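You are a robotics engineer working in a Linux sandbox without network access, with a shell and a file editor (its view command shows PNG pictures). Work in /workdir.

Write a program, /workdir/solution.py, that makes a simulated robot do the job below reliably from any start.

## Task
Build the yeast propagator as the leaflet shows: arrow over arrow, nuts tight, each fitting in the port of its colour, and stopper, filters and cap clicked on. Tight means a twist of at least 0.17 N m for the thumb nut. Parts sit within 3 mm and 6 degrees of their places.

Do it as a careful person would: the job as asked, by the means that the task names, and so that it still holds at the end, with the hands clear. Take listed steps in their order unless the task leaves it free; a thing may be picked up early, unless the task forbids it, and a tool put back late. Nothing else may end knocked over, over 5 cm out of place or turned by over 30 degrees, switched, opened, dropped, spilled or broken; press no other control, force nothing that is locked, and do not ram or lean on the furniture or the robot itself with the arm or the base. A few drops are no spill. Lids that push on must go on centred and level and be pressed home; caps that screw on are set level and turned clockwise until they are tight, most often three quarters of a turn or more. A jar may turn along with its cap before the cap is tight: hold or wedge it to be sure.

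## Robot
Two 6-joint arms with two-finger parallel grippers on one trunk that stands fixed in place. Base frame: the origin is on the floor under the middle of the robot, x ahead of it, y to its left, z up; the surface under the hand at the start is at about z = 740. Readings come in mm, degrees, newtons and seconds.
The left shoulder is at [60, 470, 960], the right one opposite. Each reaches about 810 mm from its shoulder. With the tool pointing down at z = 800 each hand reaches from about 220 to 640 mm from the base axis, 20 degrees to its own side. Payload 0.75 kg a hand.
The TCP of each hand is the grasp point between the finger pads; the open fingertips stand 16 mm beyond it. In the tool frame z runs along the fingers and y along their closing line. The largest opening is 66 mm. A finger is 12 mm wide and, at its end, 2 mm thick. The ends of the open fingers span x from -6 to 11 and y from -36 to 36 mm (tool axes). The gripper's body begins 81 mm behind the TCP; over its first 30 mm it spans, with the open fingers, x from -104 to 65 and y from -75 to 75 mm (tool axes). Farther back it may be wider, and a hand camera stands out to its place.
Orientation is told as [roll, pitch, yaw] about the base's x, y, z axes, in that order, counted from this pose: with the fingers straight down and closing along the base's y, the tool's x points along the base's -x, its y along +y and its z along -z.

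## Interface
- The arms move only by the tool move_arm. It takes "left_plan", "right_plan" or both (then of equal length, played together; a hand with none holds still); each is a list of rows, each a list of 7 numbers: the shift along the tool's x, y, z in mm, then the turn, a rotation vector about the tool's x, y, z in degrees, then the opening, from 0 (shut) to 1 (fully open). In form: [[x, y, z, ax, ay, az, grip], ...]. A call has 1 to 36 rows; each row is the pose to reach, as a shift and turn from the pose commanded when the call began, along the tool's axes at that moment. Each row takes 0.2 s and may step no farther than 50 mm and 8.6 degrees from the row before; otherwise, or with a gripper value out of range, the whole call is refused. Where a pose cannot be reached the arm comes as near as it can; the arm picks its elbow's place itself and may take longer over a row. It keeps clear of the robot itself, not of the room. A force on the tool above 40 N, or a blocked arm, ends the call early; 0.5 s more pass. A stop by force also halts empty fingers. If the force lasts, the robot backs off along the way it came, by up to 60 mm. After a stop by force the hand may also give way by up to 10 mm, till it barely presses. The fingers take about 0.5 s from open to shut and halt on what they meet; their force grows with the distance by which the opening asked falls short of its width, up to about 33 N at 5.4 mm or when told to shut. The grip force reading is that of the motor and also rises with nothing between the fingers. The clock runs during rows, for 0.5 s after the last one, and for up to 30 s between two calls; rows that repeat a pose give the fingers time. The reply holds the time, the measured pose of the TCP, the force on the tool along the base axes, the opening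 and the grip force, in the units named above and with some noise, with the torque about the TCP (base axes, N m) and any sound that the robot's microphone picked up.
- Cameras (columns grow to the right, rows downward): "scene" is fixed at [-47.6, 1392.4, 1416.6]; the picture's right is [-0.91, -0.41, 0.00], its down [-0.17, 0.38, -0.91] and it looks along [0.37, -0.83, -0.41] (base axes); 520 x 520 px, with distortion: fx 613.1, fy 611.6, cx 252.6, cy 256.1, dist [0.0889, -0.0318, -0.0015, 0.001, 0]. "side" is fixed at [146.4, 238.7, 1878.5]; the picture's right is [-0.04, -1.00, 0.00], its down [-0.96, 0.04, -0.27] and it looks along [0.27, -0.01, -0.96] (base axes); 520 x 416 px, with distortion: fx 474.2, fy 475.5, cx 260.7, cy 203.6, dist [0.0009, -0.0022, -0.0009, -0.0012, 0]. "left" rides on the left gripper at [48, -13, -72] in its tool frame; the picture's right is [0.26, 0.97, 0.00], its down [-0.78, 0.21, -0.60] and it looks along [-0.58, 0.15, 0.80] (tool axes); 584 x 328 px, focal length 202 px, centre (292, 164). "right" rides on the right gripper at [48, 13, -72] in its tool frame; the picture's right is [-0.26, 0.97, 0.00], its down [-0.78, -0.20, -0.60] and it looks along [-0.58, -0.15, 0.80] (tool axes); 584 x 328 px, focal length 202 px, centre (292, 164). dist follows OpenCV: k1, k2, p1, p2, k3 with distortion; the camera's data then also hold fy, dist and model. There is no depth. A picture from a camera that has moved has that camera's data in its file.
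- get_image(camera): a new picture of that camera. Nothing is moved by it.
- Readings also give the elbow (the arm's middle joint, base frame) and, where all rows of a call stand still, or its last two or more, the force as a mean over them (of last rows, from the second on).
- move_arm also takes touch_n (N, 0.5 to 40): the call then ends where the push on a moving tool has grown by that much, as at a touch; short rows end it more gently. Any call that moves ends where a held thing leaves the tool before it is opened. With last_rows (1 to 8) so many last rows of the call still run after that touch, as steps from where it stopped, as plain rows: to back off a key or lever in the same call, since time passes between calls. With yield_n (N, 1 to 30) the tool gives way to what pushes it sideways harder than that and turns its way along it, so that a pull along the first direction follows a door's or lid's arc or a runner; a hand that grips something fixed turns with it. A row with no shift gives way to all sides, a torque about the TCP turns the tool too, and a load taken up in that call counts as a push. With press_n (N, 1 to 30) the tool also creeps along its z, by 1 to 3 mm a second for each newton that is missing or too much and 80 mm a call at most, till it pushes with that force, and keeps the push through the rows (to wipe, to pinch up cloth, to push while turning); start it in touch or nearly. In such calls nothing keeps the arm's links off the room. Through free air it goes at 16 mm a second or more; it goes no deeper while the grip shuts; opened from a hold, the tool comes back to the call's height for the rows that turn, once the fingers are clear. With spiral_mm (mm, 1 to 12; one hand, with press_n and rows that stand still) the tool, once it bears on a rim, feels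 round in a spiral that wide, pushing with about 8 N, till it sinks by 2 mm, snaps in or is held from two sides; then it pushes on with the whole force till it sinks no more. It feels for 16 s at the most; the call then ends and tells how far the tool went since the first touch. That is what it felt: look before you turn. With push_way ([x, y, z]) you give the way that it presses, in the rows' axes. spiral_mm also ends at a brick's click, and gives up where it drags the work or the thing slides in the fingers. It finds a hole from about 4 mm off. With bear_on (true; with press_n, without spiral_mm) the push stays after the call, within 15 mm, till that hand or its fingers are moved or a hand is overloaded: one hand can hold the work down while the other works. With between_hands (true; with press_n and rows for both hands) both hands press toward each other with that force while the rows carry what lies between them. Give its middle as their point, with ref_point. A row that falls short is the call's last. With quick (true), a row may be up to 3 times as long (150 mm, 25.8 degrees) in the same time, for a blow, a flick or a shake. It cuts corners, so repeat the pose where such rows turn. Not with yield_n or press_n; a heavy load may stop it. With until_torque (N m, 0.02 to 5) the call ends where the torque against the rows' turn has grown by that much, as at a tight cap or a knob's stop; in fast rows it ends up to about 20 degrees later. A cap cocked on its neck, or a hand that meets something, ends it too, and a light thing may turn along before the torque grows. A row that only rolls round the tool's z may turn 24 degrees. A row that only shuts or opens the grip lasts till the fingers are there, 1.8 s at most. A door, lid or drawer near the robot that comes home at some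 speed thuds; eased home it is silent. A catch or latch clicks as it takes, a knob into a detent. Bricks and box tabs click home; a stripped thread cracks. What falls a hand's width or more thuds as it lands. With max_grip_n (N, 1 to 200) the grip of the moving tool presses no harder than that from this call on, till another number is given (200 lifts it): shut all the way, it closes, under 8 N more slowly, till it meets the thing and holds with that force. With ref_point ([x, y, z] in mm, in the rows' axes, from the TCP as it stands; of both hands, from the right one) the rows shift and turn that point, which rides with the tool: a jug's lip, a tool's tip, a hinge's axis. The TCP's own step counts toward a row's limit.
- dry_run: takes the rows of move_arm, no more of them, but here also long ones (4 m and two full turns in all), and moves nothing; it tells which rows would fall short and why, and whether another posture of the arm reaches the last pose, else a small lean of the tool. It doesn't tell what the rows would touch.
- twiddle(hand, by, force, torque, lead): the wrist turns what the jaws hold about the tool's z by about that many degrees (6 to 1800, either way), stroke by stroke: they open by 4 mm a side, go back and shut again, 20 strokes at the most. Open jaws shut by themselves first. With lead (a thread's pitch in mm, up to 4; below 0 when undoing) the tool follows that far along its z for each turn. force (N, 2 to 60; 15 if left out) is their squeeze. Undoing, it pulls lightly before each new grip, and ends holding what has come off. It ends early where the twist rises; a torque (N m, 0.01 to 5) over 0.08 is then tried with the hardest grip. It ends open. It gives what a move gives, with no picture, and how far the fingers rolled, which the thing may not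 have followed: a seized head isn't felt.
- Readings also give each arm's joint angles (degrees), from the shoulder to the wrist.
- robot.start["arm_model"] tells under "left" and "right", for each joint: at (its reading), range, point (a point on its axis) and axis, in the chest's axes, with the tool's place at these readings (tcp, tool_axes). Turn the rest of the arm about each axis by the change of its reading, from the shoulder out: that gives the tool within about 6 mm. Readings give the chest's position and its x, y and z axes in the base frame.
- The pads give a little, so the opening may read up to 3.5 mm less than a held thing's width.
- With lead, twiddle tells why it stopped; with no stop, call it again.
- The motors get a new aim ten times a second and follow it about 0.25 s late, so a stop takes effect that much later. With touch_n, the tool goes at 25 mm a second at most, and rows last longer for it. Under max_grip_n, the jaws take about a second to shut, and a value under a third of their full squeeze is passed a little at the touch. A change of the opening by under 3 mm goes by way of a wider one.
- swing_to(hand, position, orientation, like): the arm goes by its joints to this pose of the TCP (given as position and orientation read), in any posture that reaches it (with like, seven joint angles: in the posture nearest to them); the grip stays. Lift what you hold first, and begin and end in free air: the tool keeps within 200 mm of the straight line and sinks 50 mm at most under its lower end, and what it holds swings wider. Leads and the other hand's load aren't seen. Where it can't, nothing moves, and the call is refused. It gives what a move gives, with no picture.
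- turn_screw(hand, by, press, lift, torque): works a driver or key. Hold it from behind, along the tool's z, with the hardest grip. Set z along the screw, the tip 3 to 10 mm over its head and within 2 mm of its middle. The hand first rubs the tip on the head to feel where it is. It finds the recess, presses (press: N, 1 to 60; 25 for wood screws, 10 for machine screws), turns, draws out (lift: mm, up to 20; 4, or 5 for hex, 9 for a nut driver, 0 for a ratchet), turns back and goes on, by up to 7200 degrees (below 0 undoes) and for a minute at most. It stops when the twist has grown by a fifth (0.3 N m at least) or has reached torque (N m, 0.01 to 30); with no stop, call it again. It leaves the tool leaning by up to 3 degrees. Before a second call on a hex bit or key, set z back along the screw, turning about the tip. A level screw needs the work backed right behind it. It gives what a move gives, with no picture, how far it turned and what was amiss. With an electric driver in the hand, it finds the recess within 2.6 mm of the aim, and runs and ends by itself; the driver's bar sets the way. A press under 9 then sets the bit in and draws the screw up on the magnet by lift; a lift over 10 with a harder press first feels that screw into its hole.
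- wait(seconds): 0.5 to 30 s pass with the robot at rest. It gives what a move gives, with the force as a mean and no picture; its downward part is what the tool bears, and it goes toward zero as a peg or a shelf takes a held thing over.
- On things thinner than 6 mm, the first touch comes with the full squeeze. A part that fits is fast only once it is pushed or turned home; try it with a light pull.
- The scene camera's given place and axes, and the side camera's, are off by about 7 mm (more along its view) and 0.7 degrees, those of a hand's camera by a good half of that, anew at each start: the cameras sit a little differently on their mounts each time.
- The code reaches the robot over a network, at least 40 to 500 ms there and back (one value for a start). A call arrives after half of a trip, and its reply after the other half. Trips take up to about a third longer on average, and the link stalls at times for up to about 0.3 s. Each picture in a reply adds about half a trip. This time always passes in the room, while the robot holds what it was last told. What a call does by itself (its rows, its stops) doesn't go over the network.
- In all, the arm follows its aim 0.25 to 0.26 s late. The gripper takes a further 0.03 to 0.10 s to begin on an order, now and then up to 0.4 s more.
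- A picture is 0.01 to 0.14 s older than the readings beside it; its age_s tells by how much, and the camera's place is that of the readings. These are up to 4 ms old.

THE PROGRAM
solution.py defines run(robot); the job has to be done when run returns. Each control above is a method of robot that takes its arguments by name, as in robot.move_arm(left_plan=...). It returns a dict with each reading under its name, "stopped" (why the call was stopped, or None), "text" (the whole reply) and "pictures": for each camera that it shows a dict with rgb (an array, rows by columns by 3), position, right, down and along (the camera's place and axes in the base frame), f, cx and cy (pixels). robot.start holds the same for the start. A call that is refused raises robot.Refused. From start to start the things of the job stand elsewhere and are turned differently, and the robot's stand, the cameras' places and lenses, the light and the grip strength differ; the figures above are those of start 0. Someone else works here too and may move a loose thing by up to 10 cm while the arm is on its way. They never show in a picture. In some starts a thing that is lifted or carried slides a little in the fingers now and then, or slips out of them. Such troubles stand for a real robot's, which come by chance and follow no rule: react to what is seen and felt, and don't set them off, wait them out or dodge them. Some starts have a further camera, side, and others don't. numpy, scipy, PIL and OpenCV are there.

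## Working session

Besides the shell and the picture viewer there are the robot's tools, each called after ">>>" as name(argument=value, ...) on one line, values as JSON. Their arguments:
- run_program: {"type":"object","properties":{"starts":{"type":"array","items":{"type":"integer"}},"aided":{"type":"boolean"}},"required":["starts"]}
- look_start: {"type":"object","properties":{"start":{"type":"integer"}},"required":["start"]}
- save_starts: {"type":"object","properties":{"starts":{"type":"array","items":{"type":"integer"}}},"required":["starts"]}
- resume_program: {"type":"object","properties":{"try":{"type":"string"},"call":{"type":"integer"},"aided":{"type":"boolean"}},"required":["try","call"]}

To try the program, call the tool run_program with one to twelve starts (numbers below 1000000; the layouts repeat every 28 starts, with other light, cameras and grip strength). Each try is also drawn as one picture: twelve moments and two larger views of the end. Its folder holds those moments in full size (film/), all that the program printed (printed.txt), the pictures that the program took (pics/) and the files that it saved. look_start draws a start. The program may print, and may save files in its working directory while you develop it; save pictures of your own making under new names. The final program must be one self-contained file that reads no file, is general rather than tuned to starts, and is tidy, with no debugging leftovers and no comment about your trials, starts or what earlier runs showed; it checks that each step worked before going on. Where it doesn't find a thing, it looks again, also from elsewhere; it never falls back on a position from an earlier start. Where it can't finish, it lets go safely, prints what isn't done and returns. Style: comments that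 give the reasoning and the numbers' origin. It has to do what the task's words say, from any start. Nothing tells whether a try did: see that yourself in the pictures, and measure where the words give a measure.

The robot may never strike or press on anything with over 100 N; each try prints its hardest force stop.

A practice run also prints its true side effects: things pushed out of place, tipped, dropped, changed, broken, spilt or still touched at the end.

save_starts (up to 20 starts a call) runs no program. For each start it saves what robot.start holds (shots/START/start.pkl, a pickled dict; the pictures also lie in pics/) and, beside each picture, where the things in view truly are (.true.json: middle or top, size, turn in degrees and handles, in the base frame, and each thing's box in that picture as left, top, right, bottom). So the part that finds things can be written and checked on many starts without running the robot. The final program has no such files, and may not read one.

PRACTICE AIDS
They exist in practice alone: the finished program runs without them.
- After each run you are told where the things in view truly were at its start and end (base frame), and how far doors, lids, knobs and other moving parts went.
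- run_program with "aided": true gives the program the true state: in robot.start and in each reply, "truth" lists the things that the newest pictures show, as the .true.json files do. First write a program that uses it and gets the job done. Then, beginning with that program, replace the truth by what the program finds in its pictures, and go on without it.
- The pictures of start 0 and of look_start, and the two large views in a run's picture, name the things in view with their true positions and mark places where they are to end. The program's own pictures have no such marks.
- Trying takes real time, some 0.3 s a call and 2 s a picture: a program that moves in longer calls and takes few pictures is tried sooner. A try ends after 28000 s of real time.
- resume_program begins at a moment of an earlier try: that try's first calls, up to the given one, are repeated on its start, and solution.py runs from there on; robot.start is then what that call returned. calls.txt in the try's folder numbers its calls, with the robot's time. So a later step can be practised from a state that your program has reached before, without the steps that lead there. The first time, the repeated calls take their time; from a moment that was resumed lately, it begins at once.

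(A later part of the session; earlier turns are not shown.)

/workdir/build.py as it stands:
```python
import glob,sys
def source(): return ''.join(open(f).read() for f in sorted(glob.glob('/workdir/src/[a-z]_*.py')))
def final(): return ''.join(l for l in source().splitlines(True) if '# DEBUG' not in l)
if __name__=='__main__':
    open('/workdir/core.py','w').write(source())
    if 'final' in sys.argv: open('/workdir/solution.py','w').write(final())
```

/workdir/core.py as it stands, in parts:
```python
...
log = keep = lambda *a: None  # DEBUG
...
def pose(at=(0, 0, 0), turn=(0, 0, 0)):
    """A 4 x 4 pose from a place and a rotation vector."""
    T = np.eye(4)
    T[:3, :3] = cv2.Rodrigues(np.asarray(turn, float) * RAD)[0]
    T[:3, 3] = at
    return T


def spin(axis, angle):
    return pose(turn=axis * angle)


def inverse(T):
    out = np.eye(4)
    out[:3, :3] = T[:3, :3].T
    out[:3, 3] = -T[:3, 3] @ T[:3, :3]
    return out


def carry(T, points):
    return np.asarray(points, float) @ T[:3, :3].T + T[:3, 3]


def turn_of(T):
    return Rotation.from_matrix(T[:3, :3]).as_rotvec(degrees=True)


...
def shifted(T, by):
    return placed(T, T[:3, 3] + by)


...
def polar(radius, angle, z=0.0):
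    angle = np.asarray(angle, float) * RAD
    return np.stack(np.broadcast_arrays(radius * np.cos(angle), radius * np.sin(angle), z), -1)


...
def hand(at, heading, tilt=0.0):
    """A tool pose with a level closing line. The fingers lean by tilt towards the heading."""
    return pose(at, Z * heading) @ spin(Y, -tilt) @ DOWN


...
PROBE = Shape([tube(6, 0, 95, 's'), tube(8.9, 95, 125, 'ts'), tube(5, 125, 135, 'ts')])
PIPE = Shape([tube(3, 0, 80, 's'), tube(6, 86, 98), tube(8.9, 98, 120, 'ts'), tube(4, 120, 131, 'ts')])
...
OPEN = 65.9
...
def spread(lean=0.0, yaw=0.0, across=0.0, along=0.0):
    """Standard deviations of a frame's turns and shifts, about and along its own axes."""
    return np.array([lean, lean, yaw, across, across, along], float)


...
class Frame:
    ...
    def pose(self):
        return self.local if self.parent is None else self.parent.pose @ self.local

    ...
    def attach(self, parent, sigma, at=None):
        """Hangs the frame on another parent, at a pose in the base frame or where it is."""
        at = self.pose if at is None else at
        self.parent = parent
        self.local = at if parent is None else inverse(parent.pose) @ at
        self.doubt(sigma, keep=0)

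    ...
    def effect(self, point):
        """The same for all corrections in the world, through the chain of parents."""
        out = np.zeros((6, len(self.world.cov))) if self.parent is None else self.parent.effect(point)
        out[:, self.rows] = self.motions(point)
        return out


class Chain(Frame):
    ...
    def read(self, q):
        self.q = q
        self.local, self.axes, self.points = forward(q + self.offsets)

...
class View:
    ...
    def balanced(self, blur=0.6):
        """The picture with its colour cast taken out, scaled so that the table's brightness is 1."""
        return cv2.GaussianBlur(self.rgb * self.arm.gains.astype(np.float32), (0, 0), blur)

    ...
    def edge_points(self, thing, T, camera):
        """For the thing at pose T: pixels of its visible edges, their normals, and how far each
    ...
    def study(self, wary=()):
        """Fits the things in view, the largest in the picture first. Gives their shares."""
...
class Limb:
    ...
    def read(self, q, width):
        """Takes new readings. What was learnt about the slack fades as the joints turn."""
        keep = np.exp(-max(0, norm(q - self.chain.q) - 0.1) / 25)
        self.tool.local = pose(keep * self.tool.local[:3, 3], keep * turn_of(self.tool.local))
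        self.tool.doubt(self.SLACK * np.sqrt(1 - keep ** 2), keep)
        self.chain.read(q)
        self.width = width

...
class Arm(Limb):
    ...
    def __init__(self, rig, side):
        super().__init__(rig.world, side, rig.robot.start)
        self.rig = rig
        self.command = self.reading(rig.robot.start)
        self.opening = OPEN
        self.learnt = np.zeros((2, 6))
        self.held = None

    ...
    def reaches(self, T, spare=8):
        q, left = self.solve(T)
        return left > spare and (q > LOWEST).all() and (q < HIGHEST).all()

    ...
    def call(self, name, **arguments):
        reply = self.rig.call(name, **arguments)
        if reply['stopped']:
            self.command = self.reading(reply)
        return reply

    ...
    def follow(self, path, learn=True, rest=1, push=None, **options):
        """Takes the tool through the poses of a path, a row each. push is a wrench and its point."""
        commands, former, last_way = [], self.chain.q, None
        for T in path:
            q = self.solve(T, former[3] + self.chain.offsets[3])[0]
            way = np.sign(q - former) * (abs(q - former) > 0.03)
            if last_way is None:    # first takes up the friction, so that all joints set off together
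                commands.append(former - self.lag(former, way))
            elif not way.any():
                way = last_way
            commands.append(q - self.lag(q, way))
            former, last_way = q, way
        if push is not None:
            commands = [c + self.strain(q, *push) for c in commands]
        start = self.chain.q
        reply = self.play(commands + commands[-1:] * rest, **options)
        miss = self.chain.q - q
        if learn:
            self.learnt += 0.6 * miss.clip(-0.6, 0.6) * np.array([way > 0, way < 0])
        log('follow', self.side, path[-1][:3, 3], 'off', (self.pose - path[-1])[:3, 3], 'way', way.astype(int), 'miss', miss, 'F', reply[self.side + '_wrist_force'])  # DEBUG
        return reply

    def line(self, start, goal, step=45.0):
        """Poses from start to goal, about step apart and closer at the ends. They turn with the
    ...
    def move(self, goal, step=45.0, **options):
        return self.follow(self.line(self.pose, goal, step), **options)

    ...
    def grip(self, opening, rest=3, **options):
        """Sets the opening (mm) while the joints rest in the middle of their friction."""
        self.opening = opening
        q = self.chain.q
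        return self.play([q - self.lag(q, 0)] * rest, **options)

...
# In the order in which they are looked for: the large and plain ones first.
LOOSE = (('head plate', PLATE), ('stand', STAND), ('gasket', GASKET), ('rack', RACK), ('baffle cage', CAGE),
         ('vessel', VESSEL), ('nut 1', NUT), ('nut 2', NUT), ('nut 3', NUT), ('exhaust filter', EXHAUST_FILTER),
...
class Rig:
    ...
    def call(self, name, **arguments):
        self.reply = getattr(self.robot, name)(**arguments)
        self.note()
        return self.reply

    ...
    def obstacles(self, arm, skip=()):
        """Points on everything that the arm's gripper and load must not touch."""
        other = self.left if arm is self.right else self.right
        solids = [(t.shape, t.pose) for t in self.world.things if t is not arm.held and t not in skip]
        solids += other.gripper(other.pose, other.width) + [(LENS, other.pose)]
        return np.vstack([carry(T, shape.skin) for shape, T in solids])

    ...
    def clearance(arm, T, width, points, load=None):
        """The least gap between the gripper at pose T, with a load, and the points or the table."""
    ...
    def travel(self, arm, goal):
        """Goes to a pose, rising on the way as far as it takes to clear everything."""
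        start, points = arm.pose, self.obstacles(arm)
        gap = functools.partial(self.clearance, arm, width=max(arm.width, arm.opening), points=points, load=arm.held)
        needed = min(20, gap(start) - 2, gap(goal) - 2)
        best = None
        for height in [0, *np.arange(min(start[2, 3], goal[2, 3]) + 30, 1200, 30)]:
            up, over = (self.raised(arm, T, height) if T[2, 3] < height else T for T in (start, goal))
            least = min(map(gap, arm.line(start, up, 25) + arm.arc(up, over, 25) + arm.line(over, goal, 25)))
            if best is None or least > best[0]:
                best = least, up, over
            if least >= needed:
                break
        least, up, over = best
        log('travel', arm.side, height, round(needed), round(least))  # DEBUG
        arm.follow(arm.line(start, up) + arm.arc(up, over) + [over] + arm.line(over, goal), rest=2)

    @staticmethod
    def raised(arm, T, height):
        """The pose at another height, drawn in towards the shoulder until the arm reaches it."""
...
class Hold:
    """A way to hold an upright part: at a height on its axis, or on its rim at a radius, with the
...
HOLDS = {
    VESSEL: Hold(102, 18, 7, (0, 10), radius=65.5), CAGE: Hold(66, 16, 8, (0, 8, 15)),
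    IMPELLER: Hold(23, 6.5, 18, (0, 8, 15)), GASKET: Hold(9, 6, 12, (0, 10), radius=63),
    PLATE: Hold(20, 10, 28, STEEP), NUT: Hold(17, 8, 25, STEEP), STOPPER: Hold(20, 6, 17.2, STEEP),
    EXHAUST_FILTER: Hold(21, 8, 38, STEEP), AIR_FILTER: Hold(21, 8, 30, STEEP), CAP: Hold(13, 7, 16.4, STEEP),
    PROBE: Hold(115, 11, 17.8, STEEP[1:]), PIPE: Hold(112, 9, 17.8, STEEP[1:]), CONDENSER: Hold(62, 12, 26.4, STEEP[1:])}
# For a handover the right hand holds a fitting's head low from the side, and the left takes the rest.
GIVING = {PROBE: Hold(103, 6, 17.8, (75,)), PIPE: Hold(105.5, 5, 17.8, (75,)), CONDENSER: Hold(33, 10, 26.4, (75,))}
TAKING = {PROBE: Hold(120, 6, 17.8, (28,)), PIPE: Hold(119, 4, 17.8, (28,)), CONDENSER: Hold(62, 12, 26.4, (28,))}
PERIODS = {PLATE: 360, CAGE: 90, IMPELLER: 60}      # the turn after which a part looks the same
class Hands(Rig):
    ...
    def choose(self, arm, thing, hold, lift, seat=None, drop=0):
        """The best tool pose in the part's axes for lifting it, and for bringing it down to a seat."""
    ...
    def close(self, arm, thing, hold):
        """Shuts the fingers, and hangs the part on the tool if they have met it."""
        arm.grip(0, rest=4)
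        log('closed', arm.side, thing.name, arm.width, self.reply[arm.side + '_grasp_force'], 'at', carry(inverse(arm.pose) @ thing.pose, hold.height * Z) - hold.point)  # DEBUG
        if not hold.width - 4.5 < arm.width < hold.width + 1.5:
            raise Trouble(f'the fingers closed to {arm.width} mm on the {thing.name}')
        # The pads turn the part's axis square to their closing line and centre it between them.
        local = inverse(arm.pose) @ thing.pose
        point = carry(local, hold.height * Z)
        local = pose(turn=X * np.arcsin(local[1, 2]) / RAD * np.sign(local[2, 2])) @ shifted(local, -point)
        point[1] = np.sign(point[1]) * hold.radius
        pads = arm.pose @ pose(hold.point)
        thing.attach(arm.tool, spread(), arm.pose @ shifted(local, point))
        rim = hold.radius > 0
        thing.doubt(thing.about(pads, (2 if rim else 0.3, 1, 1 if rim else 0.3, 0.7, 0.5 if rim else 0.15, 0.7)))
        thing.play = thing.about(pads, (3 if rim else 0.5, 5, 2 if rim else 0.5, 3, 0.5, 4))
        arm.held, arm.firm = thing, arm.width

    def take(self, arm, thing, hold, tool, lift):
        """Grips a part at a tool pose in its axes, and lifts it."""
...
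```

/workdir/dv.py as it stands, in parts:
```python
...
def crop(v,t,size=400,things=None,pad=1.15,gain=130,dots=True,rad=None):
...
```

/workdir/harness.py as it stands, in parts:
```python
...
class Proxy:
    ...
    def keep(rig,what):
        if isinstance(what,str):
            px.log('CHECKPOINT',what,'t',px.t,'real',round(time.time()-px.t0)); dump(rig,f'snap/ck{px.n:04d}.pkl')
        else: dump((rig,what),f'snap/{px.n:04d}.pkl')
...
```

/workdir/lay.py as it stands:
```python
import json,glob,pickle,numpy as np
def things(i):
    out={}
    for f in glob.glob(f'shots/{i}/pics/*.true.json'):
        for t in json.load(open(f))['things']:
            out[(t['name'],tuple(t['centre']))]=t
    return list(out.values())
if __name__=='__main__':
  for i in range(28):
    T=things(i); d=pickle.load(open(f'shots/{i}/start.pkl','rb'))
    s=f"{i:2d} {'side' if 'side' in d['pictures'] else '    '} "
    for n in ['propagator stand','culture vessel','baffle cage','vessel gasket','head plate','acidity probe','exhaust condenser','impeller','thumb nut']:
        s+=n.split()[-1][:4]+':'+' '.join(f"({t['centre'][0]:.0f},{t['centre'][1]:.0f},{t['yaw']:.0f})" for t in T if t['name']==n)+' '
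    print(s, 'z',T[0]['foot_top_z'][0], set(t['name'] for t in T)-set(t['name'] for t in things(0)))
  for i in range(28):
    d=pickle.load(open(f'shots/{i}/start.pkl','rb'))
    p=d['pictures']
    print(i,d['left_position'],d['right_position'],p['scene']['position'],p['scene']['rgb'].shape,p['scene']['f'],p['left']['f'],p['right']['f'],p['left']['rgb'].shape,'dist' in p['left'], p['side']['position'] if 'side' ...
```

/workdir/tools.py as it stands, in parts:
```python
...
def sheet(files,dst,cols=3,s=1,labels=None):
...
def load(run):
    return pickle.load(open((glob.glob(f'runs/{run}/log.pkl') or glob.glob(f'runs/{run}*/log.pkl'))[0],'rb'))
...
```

View /workdir/runs/012_start0/film.png

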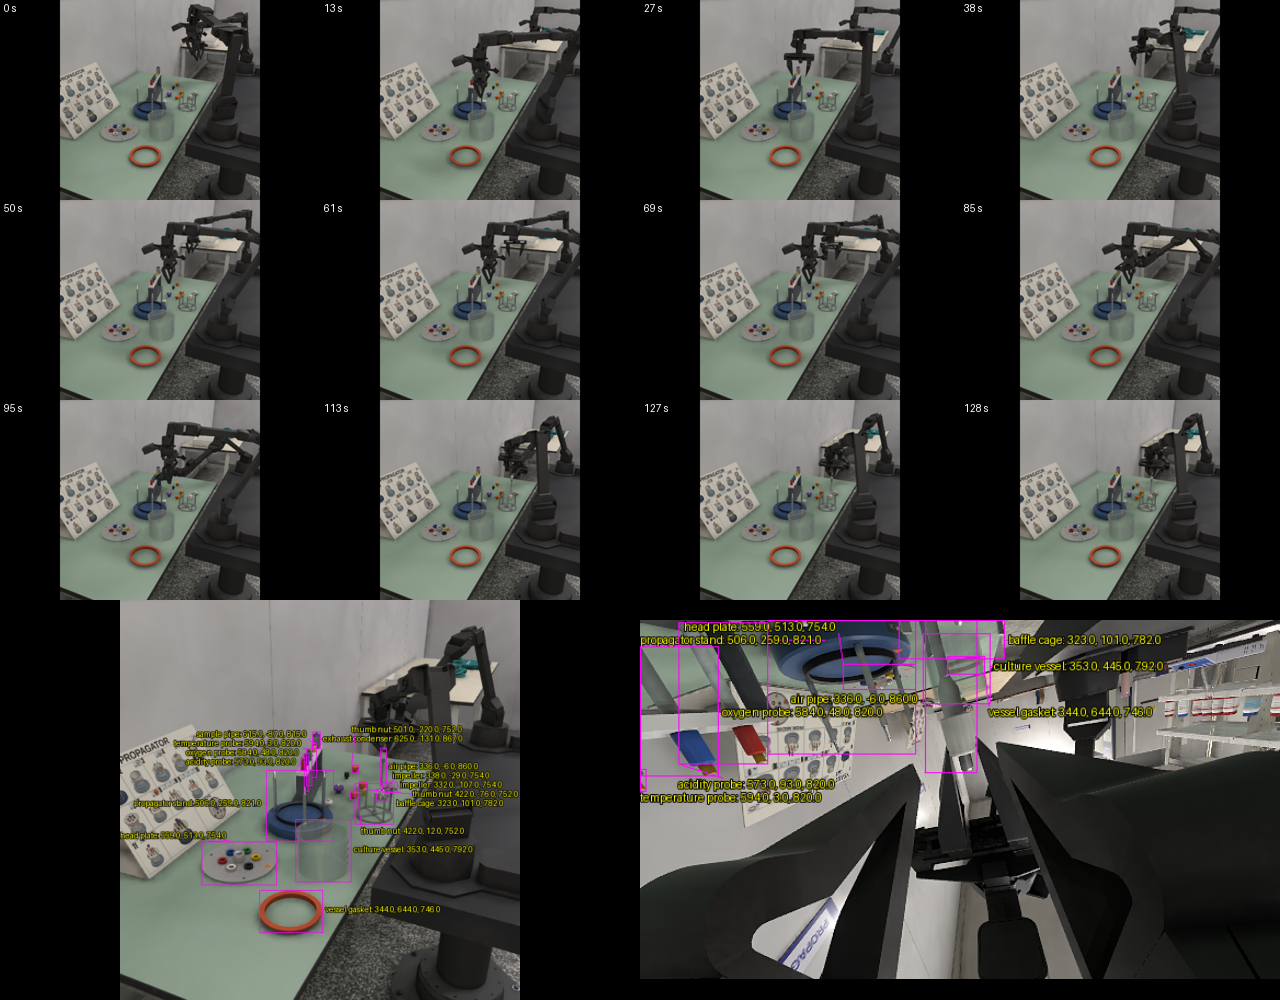

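```bash
cd /workdir; cat > show.py <<'E'
"""show.py run call[,call..] [crop:thing] : snapshots with the model drawn over them"""
import sys,glob,harness,numpy as np,cv2
import core as c
from tools import sheet
from dv import crop
def get(run,n,study=True):
    rig,v=harness.load(glob.glob(f'runs/{run}*/snap/{n:04d}.pkl')[0])
    v.__dict__.pop('image',None)
    if study: v.shares=v.study()
    return rig,v
def overlay(v,s=1.5,gain=130,box=None,dots=True):
    im=(v.balanced(0.2)[...,::-1]*gain).clip(0,255).astype(np.uint8); im=cv2.resize(im,None,fx=s,fy=s,interpolation=cv2.INTER_CUBIC)
    for t in v.world.things if dots else []:
        if len(t.shape.edges) and c.carry(c.inverse(v.arm.camera.pose),t.middle)[2]>-t.shape.size:
            for p in v.edge_points(t,t.pose,v.arm.camera.pose)[0]: cv2.circle(im,tuple(np.round(((p+.5)*s-.5)*16).astype(int)),12,(0,255,255) if t.parent not in [a.tool for a in v.world.arms] else (255,0,255),-1,cv2.LINE_AA,4)
    if box: im=im[int(box[1]*s):int(box[3]*s),int(box[0]*s):int(box[2]*s)]
    return im
if __name__=='__main__':
    run=sys.argv[1]; ns=[int(x) for x in sys.argv[2].split(',')]; o=dict(a.split('=') for a in sys.argv[3:]); ims=[]; lab=[]
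    for n in ns:
        rig,v=get(run,n,int(o.get('study',1)))
        for dots in {'0':[0],'1':[1],'2':[0,1]}[o.get('dots','1')]:
            if 'crop' in o: ims.append(crop(v,rig.parts[o['crop']],int(o.get('size',380)),things=v.world.things,dots=dots,rad=float(o.get('rad',0)) or None,pad=float(o.get('pad',1.15))))
            else: ims.append(overlay(v,float(o.get('s',1.3)),box=eval(o.get('box','None')),dots=dots))
            lab.append(f'{n} {v.arm.side}')
    sheet(ims,'v/a.png',int(o.get('cols',4 if 'crop' in o else 2)),1,lab)
E
python show.py 012_start0 46,54,66,67,71,72
```

```text
(no output)
```

View /workdir/v/a.png

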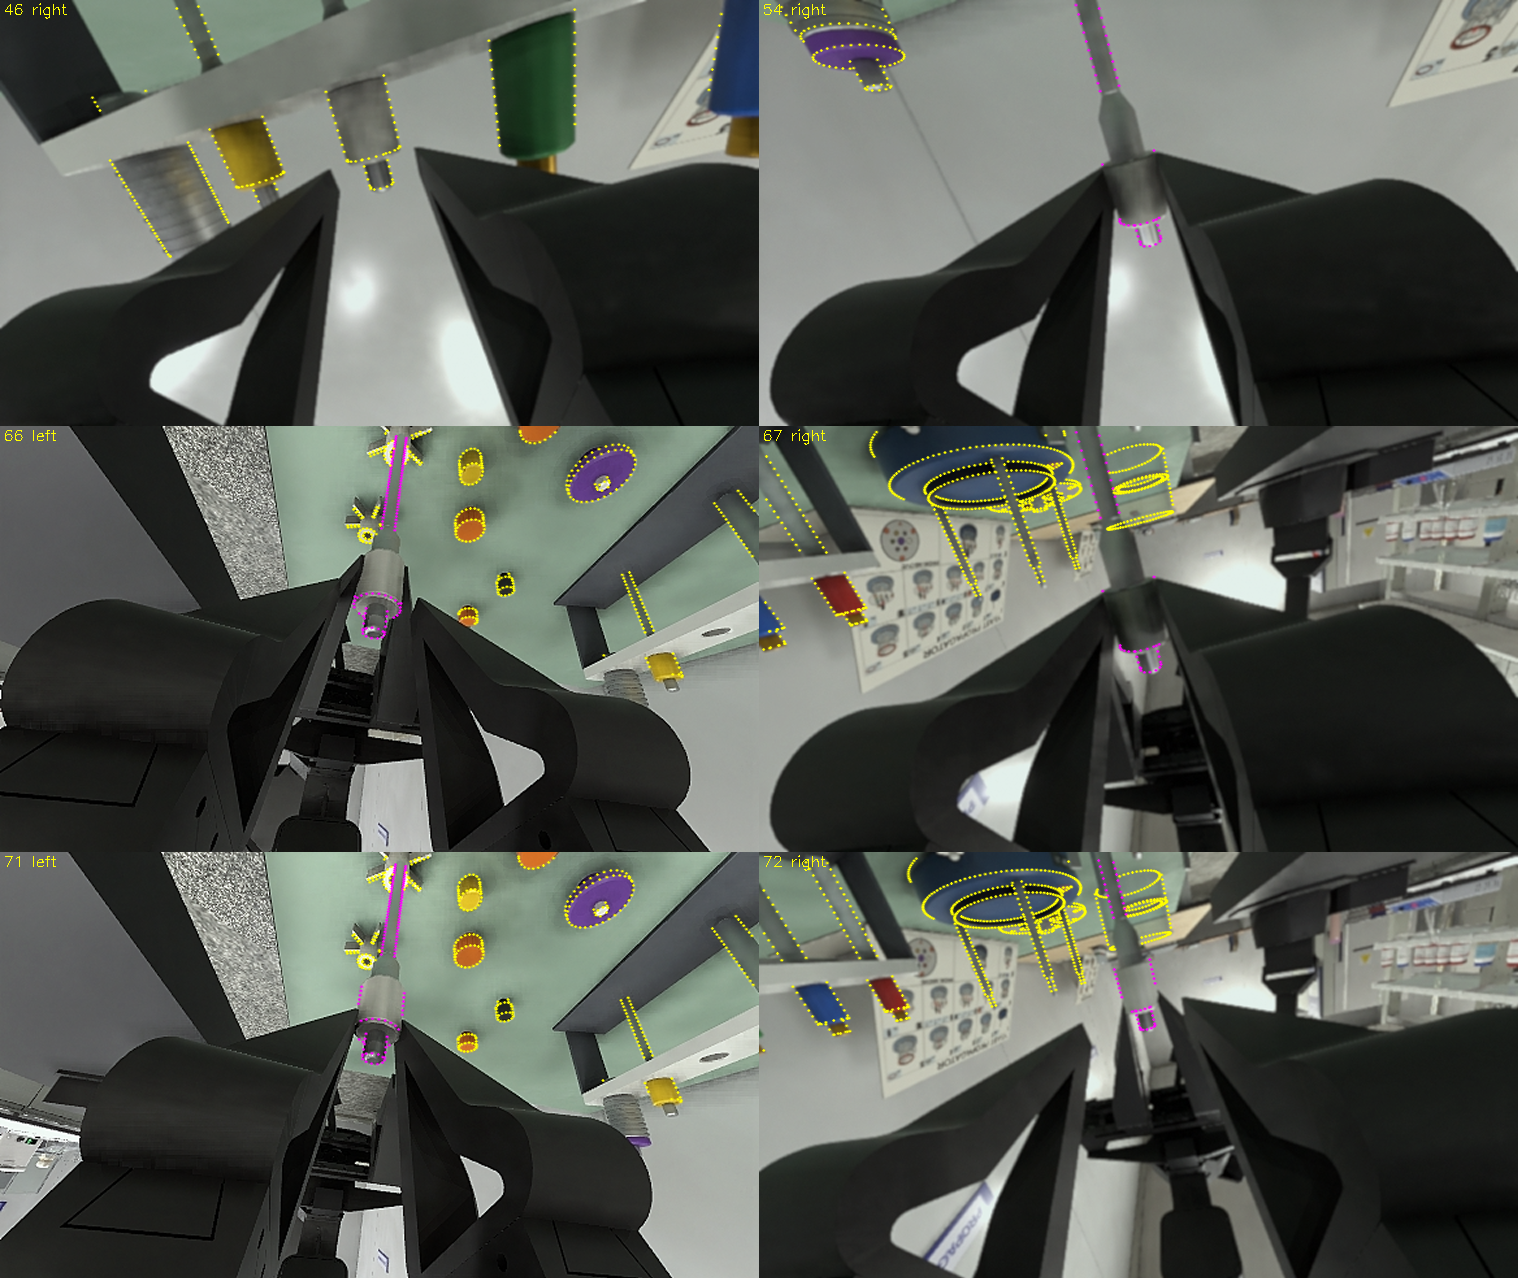

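```bash
cd /workdir; python - <<'E'
p='src/f_arm.py'; s=open(p).read()
s=s.replace("        self.learnt = np.zeros((2, 6))\n","        self.learnt = self.unloaded = np.zeros((2, 6))\n")
s=s.replace("self.learnt += 0.6 * miss.clip(-0.6, 0.6) * np.array([way > 0, way < 0])","self.learnt = self.learnt + 0.6 * miss.clip(-0.8, 0.8) * np.array([way > 0, way < 0])")
s=s.replace("        start = self.chain.q\n","")
s=s.replace('''        self.opening = opening
        q = self.chain.q
''','''        self.opening, self.learnt = opening, self.unloaded      # the load is about to change
        q = self.chain.q
''')
open(p,'w').write(s)
p='src/g_rig.py'; s=open(p).read()
s=s.replace('''arm.line(over, goal), rest=2)
''','''arm.line(over, goal), rest=2)
        if arm.held is None and least > 8:
            arm.unloaded = (arm.unloaded + arm.learnt) / 2
''')
open(p,'w').write(s)
p='src/h_hands.py'; s=open(p).read()
s=s.replace("GIVING = {PROBE: Hold(103, 6, 17.8, (75,)), PIPE: Hold(105.5, 5, 17.8, (75,))","GIVING = {PROBE: Hold(106, 6, 17.8, (75,)), PIPE: Hold(107.5, 5, 17.8, (73,))")
s=s.replace("PIPE: Hold(119, 4, 17.8, (28,))","PIPE: Hold(119.5, 4, 17.8, (28,))")
s=s.replace("arm.held, arm.firm = thing, arm.width","arm.held, arm.hold, arm.firm = thing, hold, arm.width")
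s+='''
    def watch(self, height):
        """Points the right camera at the stand from the side, to see a height above the table."""
        arm, centre = self.right, self.stand.pose[:3, 3]
        azimuth = arm.azimuth(centre)
        for away in range(160, 330, 10):
            T = hand(centre - polar(away, azimuth) + (height + 45) * Z, azimuth + 10, 50)
            if arm.reaches(T) and self.clearance(arm, T, OPEN, self.obstacles(arm)) > 25:
                break
        log('watch', away)  # DEBUG
        arm.opening = OPEN
        self.travel(arm, T)

    def look(self, thing, *others):
        shares = [arm.look(thing, *others).get(thing, 0) for arm in (self.left, self.right)]
        return max(shares)

    def turned_seat(self, arm, parent, local, drop):
        """Of the poses in which the held part looks the same on its seat, the handiest."""
        thing, points = arm.held, self.obstacles(arm)
        seats = [local @ spin(Z, yaw) for yaw in range(0, 360, PERIODS.get(thing.shape, 10))]
        costs = [self.cost(arm, parent.pose @ seat @ inverse(thing.local), drop, arm.width + 8, points) for seat in seats]
        log('seat', thing.name, min(costs))  # DEBUG
        return seats[np.argmin(costs)]

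    @staticmethod
    def over(arm, parent, seat, height):
        """The tool's pose that holds its part at a height over a seat."""
        return parent.pose @ shifted(seat, height * Z) @ inverse(arm.held.local)

    @staticmethod
    def offset(thing, parent, seat):
        """A part's pose relative to its seat."""
        return inverse(parent.pose @ seat) @ thing.pose

    def report(self, thing, parent, seat):  # DEBUG
        T = self.offset(thing, parent, seat); e = thing.effect(thing.pose[:3, 3]) - parent.effect(thing.pose[:3, 3])  # DEBUG
        log('OFFSET', thing.name, T[:3, 3], turn_of(T), 'sd', np.sqrt(np.diag(e @ self.world.cov @ e.T)), 'w', self.left.width)  # DEBUG

    def let_go(self, arm, parent, back):
        thing = arm.held
        arm.grip(arm.hold.width + 9)
        thing.attach(parent, spread(1, 1, 1, 1))
        arm.held = None
        arm.move(shifted(arm.pose, back * Z), 15)
'''
open(p,'w').write(s)
E
cat > exp1.py <<'E'
import core as c, numpy as np
from core import *
def put(job,name,parent,local,mouth,lift,watch,early=0):
    t=job.parts[name]; arm=job.left; h=HOLDS[t.shape]
    cost,tool=job.choose(arm,t,h,lift,parent.pose@local,mouth+10)
    job.take(arm,t,h,tool,lift)
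    c.log('inhand',inverse(t.local)[:3,3]-tool[:3,3],turn_of(t.local@tool))
    seat=job.turned_seat(arm,parent,local,mouth+10)
    job.travel(arm,job.over(arm,parent,seat,mouth+25))
    job.watch(watch)
    for hh in (mouth+12,mouth+4):
        job.look(t); job.report(t,parent,seat)
        arm.move(job.over(arm,parent,seat,hh),8)
    job.look(t); job.report(t,parent,seat)
    arm.move(job.over(arm,parent,seat,max(early,mouth-8)),4,learn=False); job.report(t,parent,seat)
    arm.move(job.over(arm,parent,seat,early-3),8,learn=False); job.report(t,parent,seat)
    job.look(t); job.report(t,parent,seat)
    job.let_go(arm,parent,45)
    t.attach(parent,spread(.5,2,1,1.5),parent.pose@seat); t.play=spread(2,3,2,5)
    job.look(t); job.report(t,parent,seat)
    c.keep(job,name)
def main(robot,job):
    job.__class__=c.Hands
    for a in job.world.arms: a.unloaded=a.learnt
    P=job.parts
    put(job,'vessel',job.stand,pose(36*Z),8,60,100)
    put(job,'baffle cage',job.stand,pose(41*Z,45*Z),100,40,150)
E
cat > solution.py <<'E'
import sys; sys.path.insert(0,'/workdir')
import harness, exp1
def run(robot): harness.run(robot,exp1.main,('011_start0',42))
E
python build.py
```

```text
(no output)
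```

>>> resume_program(try="011_start0", call=42)

```text
start 0: the program ran to its end; ended at 120 s after 29 calls; force stops 0; side effects: yp stand is still touched; picture: runs/013_start0/film.png
truly, at the start (base frame, mm): propagator stand middle [506.0, 259.0, 821.0], turned -90.0 degrees; culture vessel middle [353.0, 445.0, 792.0], turned -90.0 degrees; baffle cage middle [323.0, 101.0, 782.0], turned -88.0 degrees; impeller middle [338.0, -29.0, 754.0], turned -86.0 degrees; impeller middle [332.0, -107.0, 754.0], turned -102.0 degrees; vessel gasket middle [344.0, 644.0, 746.0], turned -73.0 degrees; head plate middle [559.0, 513.0, 754.0], turned -85.0 degrees; acidity probe middle [573.0, 93.0, 820.0], turned -77.0 degrees; oxygen probe middle [584.0, 48.0, 820.0], turned -77.0 degrees; temperature probe middle [594.0, 3.0, 820.0], turned -77.0 degrees; air pipe middle [604.0, -42.0, 815.0], turned -77.0 degrees; sample pipe middle [615.0, -87.0, 815.0], turned -77.0 degrees; exhaust condenser middle [625.0, -131.0, 867.0], turned -77.0 degrees; thumb nut middle [422.0, 12.0, 752.0], turned 7.0 degrees; thumb nut middle [422.0, -76.0, 752.0], turned -9.0 degrees; thumb nut middle [501.0, -220.0, 752.0], turned 8.0 degrees
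truly, at the end (base frame, mm): propagator stand middle [523.0, 226.0, 822.0], turned -114.0 degrees; culture vessel middle [524.0, 225.0, 828.0], turned -145.0 degrees; baffle cage middle [323.0, 101.0, 782.0], turned -88.0 degrees; impeller middle [338.0, -29.0, 754.0], turned -86.0 degrees; impeller middle [332.0, -107.0, 754.0], turned -102.0 degrees; vessel gasket middle [344.0, 644.0, 746.0], turned -73.0 degrees; head plate middle [559.0, 513.0, 754.0], turned -85.0 degrees; acidity probe middle [573.0, 93.0, 820.0], turned -77.0 degrees; oxygen probe middle [584.0, 48.0, 820.0], turned -77.0 degrees; temperature probe middle [594.0, 3.0, 820.0], turned -77.0 degrees; air pipe middle [604.0, -42.0, 815.0], turned -77.0 degrees; sample pipe middle [615.0, -87.0, 815.0], turned -77.0 degrees; exhaust condenser middle [625.0, -131.0, 867.0], turned -77.0 degrees; thumb nut middle [422.0, 12.0, 752.0], turned 7.0 degrees; thumb nut middle [422.0, -76.0, 752.0], turned -9.0 degrees; thumb nut middle [501.0, -220.0, 752.0], turned 8.0 degrees
s.py", line 58, in run
    try: main(px,job)
         ~~~~^^^^^^^^
  File "/workdir/exp1.py", line 27, in main
    put(job,'baffle cage',job.stand,pose(41*Z,45*Z),100,40,150)
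    ~~~^^^^^^^^^^^^^^^^^^^^^^^^^^^^^^^^^^^^^^^^^^^^^^^^^^^^^^^^
  File "/workdir/exp1.py", line 6, in put
    job.take(arm,t,h,tool,lift)
    ~~~~~~~~^^^^^^^^^^^^^^^^^^^
  File "/workdir/core.py", line 1287, in take
    raise Trouble(f'the {thing.name} is not where it was')
core.Trouble: the baffle cage is not where it was
```

```bash
cd /workdir; cat > lg <<'E'
#!/bin/bash
# lg run [from] [to] : compact log
f=$(ls -d /workdir/runs/$1*/ | head -1)log.txt
awk -v a=${2:-0} -v b=${3:-99999} '($1+0>=a && $1+0<=b) || $1+0==0' $f | sed -E 's/ way \[[^]]*\] miss \[[^]]*\]//; s/\[ +/[/g; s/  +/ /g; s/ \]/]/g; s/([0-9]\.[0-9])0/\1/g' | cut -c1-${W:-200}
E
chmod +x lg; ./lg 013
```

```text
 42 choose left vessel [0.1]
 42 travel left 0 20 49
 43 follow left [347.29 514.85 910.] off [-0.59 1.06 -0.38] F [0.6 0.4 1.8]
 44 look left vessel:0.9
 44 travel left 0 3 5
 45 follow left [347.38 514.82 865.] off [-0.02 -0.63 -0.] F [0.1 -0.6 2.4]
 46 look left vessel:0.83
 47 follow left [347.42 514.81 840.] off [1.13 -0.12 0.47] F [0.6 -1.1 2.5]
 48 follow left [347.42 514.81 840.] off [0.45 0.54 0.22] F [4.4 -0.7 -2.0]
 49 closed left vessel 5.1 32.8 at [-0.53 -65.7 0.47]
 50 follow left [347.89 515.05 900.33] off [-1.93 0.24 -1.93] F [0.8 -0.2 -9.4]
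 51 moved vessel 0.36 0.63 [8.51 2.12 -0.88 -4.1 7.59 -5.03]
 51 look left vessel:0.63
 51 inhand [-1.96 0.32 -3.13] [-8.76 0.9 -0.12]
 51 seat vessel 0.07
 51 travel left 1018.65 9 11
 52 follow left [536.86 324.68 905.87] off [-2.55 0.49 -6.14] F [0.6 -0.8 -2.7]
 52 watch 160
 52 travel right 0 20 40
 53 follow right [427.42 128.66 885.] off [-3.52 0.01 -0.47] F [-4.7 -6.9 1.8]
 54 moved vessel 0.55 0.83 [1.55 -0.82 0.03 0.83 1.31 -1.39]
 54 look left vessel:0.83
 55 look right vessel:0.46 head plate:0.49
 55 OFFSET vessel [4.02 -2.36 24.1] [-1.74 -1.11 0.02] sd [0.07 0.19 2.26 0.17 0.12 0.18] w 4.3
 56 follow left [536.6 324.54 892.63] off [0.32 1.87 -1.7] F [0.7 0.4 -1.5]
 57 look left vessel:0.73
 58 moved vessel 0.45 0.66 [-2.21 0.88 0.28 0.04 -2.59 0.59]
 58 look right vessel:0.66 head plate:0.48
 58 OFFSET vessel [-0.38 2.23 19.04] [2.07 -0.03 0.77] sd [0.2 0.27 2.59 0.32 0.38 0.18] w 4.3
 59 follow left [536.97 324.89 886.76] off [0.31 0.79 -0.89] F [4.4 -1.2 -3.6]
 60 moved vessel 0.61 0.84 [1.87 -1.01 -0.89 -1.2 3.15 4.7]
 60 look left vessel:0.84
 61 moved vessel 0.25 0.55 [-1.51 2.91 -0.04 -3.07 -1.09 -4.55]
 61 look right vessel:0.55 head plate:0.49
 61 OFFSET vessel [6.51 -0.25 11.32] [0.46 -1.85 -1.15] sd [0.35 0.22 3.39 0.38 0.53 0.2] w 4.5
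 62 follow left [538.76 323.54 875.42] off [-2.07 0.14 -0.47] F [5.9 -1.4 -4.6]
 62 OFFSET vessel [3.87 1.37 -0.25] [0.24 -0.69 -0.72] sd [0.3 0.23 3.39 0.42 0.56 0.26] w 4.5
 63 follow left [538.76 323.54 872.42] off [-1.56 0.57 1.64] F [-4.1 1.7 3.6]
 63 OFFSET vessel [3.16 0.71 -1.15] [0.22 -0.49 -0.6] sd [0.29 0.23 3.39 0.42 0.56 0.26] w 4.5
 64 moved vessel 0.61 0.78 [0.76 -0.29 1.32 3.32 -0.83 -1.14]
 64 look left vessel:0.78
 65 moved vessel 0.49 0.64 [-1.16 0.19 0.06 -0.14 -1.42 1.51]
 65 look right vessel:0.64
 65 OFFSET vessel [-1.35 1.12 -0.57] [0.44 -0.23 0.78] sd [0.18 0.18 4.04 0.26 0.4 0.18] w 4.5
 67 follow left [536.79 324.2 919.17] off [0.53 -0.13 0.84] F [0.3 0.5 -3.7]
 68 look left vessel:0.88
 69 moved vessel 0.44 0.68 [0.53 0.31 0.06 0.82 -4.85 -0.03]
 69 look right vessel:0.68
 69 OFFSET vessel [-1.35 1.84 -0.41] [0.17 -0.3 0.05] sd [0.18 0.16 3.6 0.29 0.49 0.17] w 16.7
 69 CHECKPOINT vessel t 116.1 real 46
 69 choose left baffle cage [167.88 134.39 142.99]
 69 travel left 0 -23 -21
 70 TEXT move_arm left hand out of reach, approached as far as the arm can: row 8 (row 8: the arm would meet the other arm; short by 21.0 mm and 2.0 degrees)
 70 follow left [330.38 103.44 876.33] off [133.27 107.52 28.84] F [19.7 6.9 6.6]
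 71 look left stand:0.23 vessel:0.2
 71 Traceback (most recent call last):
 File "/workdir/harness.py", line 58, in run
 try: main(px,job)
 ~~~~^^^^^^^^
 File "/workdir/exp1.py", line 27, in main
 put(job,'baffle cage',job.stand,pose(41*Z,45*Z),100,40,150)
 ~~~^^^^^^^^^^^^^^^^^^^^^^^^^^^^^^^^^^^^^^^^^^^^^^^^^^^^^^^^
 File "/workdir/exp1.py", line 6, in put
 job.take(arm,t,h,tool,lift)
 ~~~~~~~~^^^^^^^^^^^^^^^^^^^
 File "/workdir/core.py", line 1287, in take
 raise Trouble(f'the {thing.name} is not where it was')
core.Trouble: the baffle cage is not where it was

 71 END t 119.8 real 49
```

```bash
cd /workdir; python show.py 013_start0 51,54,55,60,61,69
```

```text
(no output)
```

View /workdir/v/a.png

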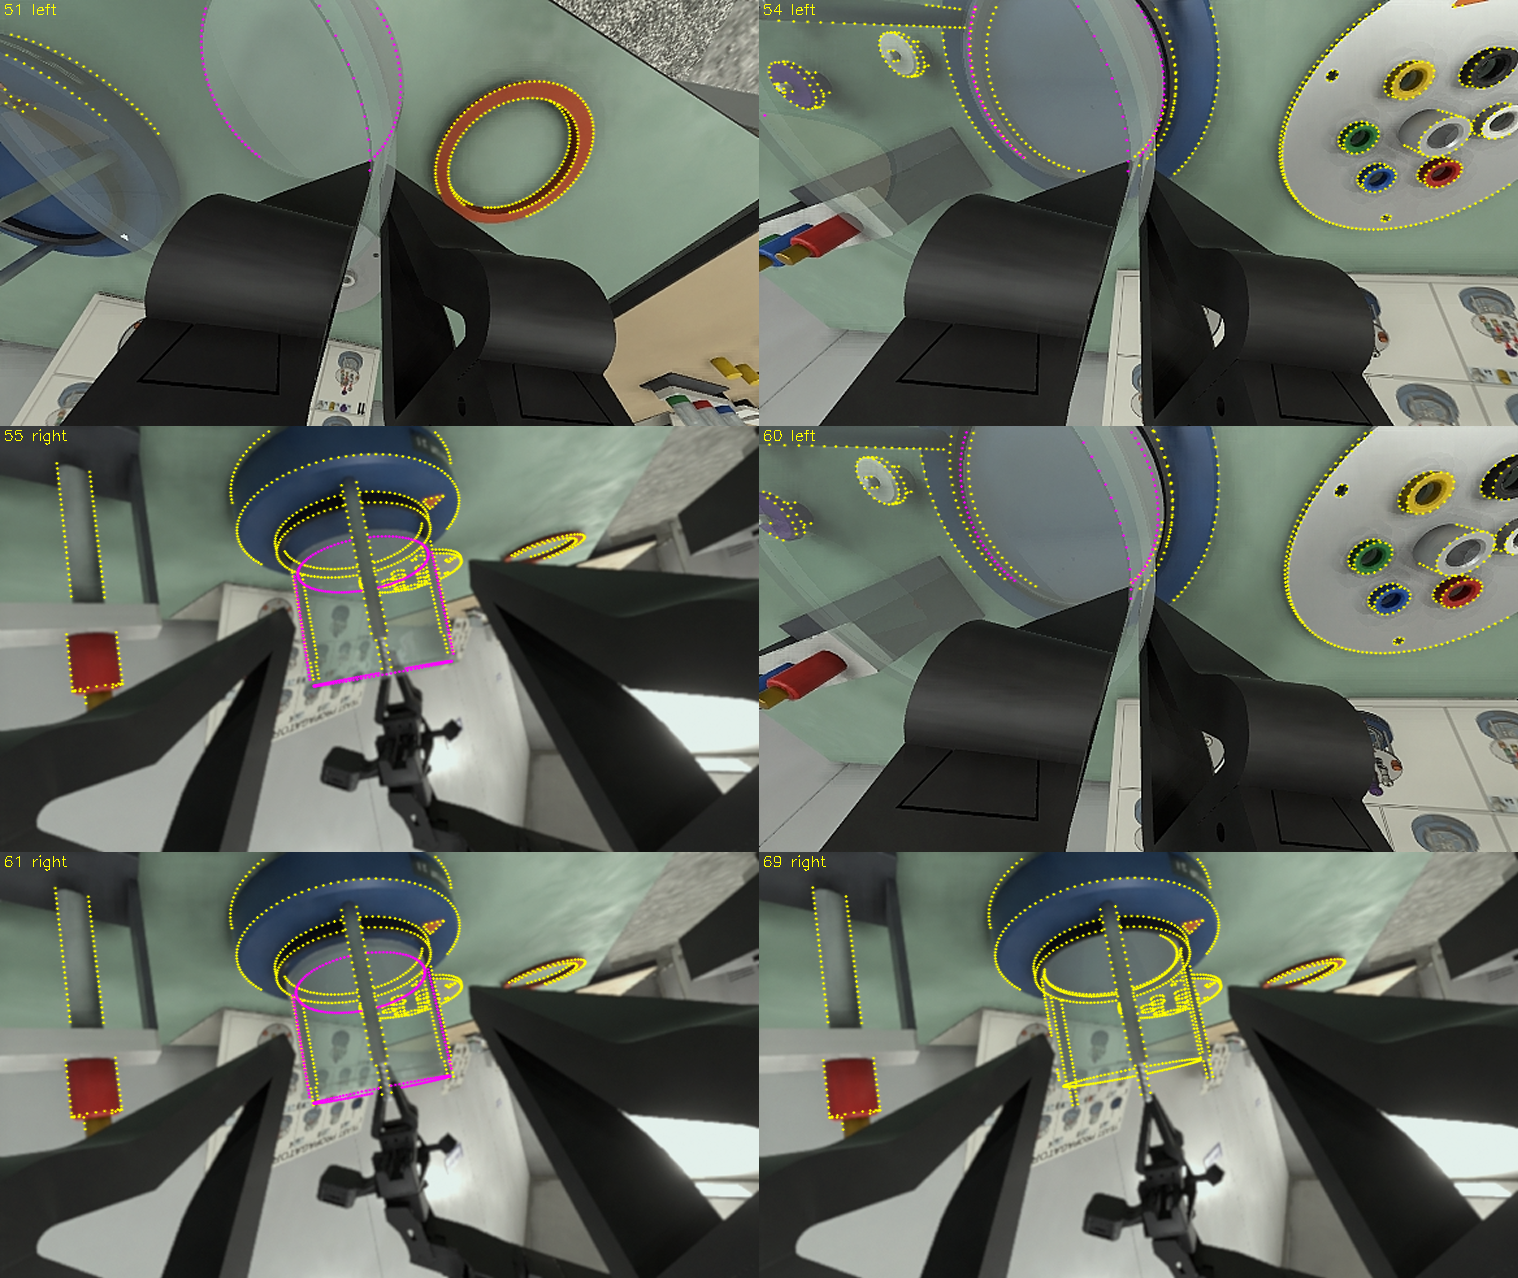

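```bash
cd /workdir; python - <<'E'
from show import *
ims=[]
for n,box in ((55,(190,20,400,230)),(61,(190,20,400,230)),(69,(190,20,400,230))):
    rig,v=get('013_start0',n,0); ims.append(overlay(v,2.4,150,box,0))
for n,box in ((51,(120,0,330,210)),(60,(130,0,340,210)),(68,(130,0,340,210))):
    rig,v=get('013_start0',n,0); ims.append(overlay(v,2.4,170,box,0))
sheet(ims,'v/a.png',3)
E
```

```text
(no output)
```

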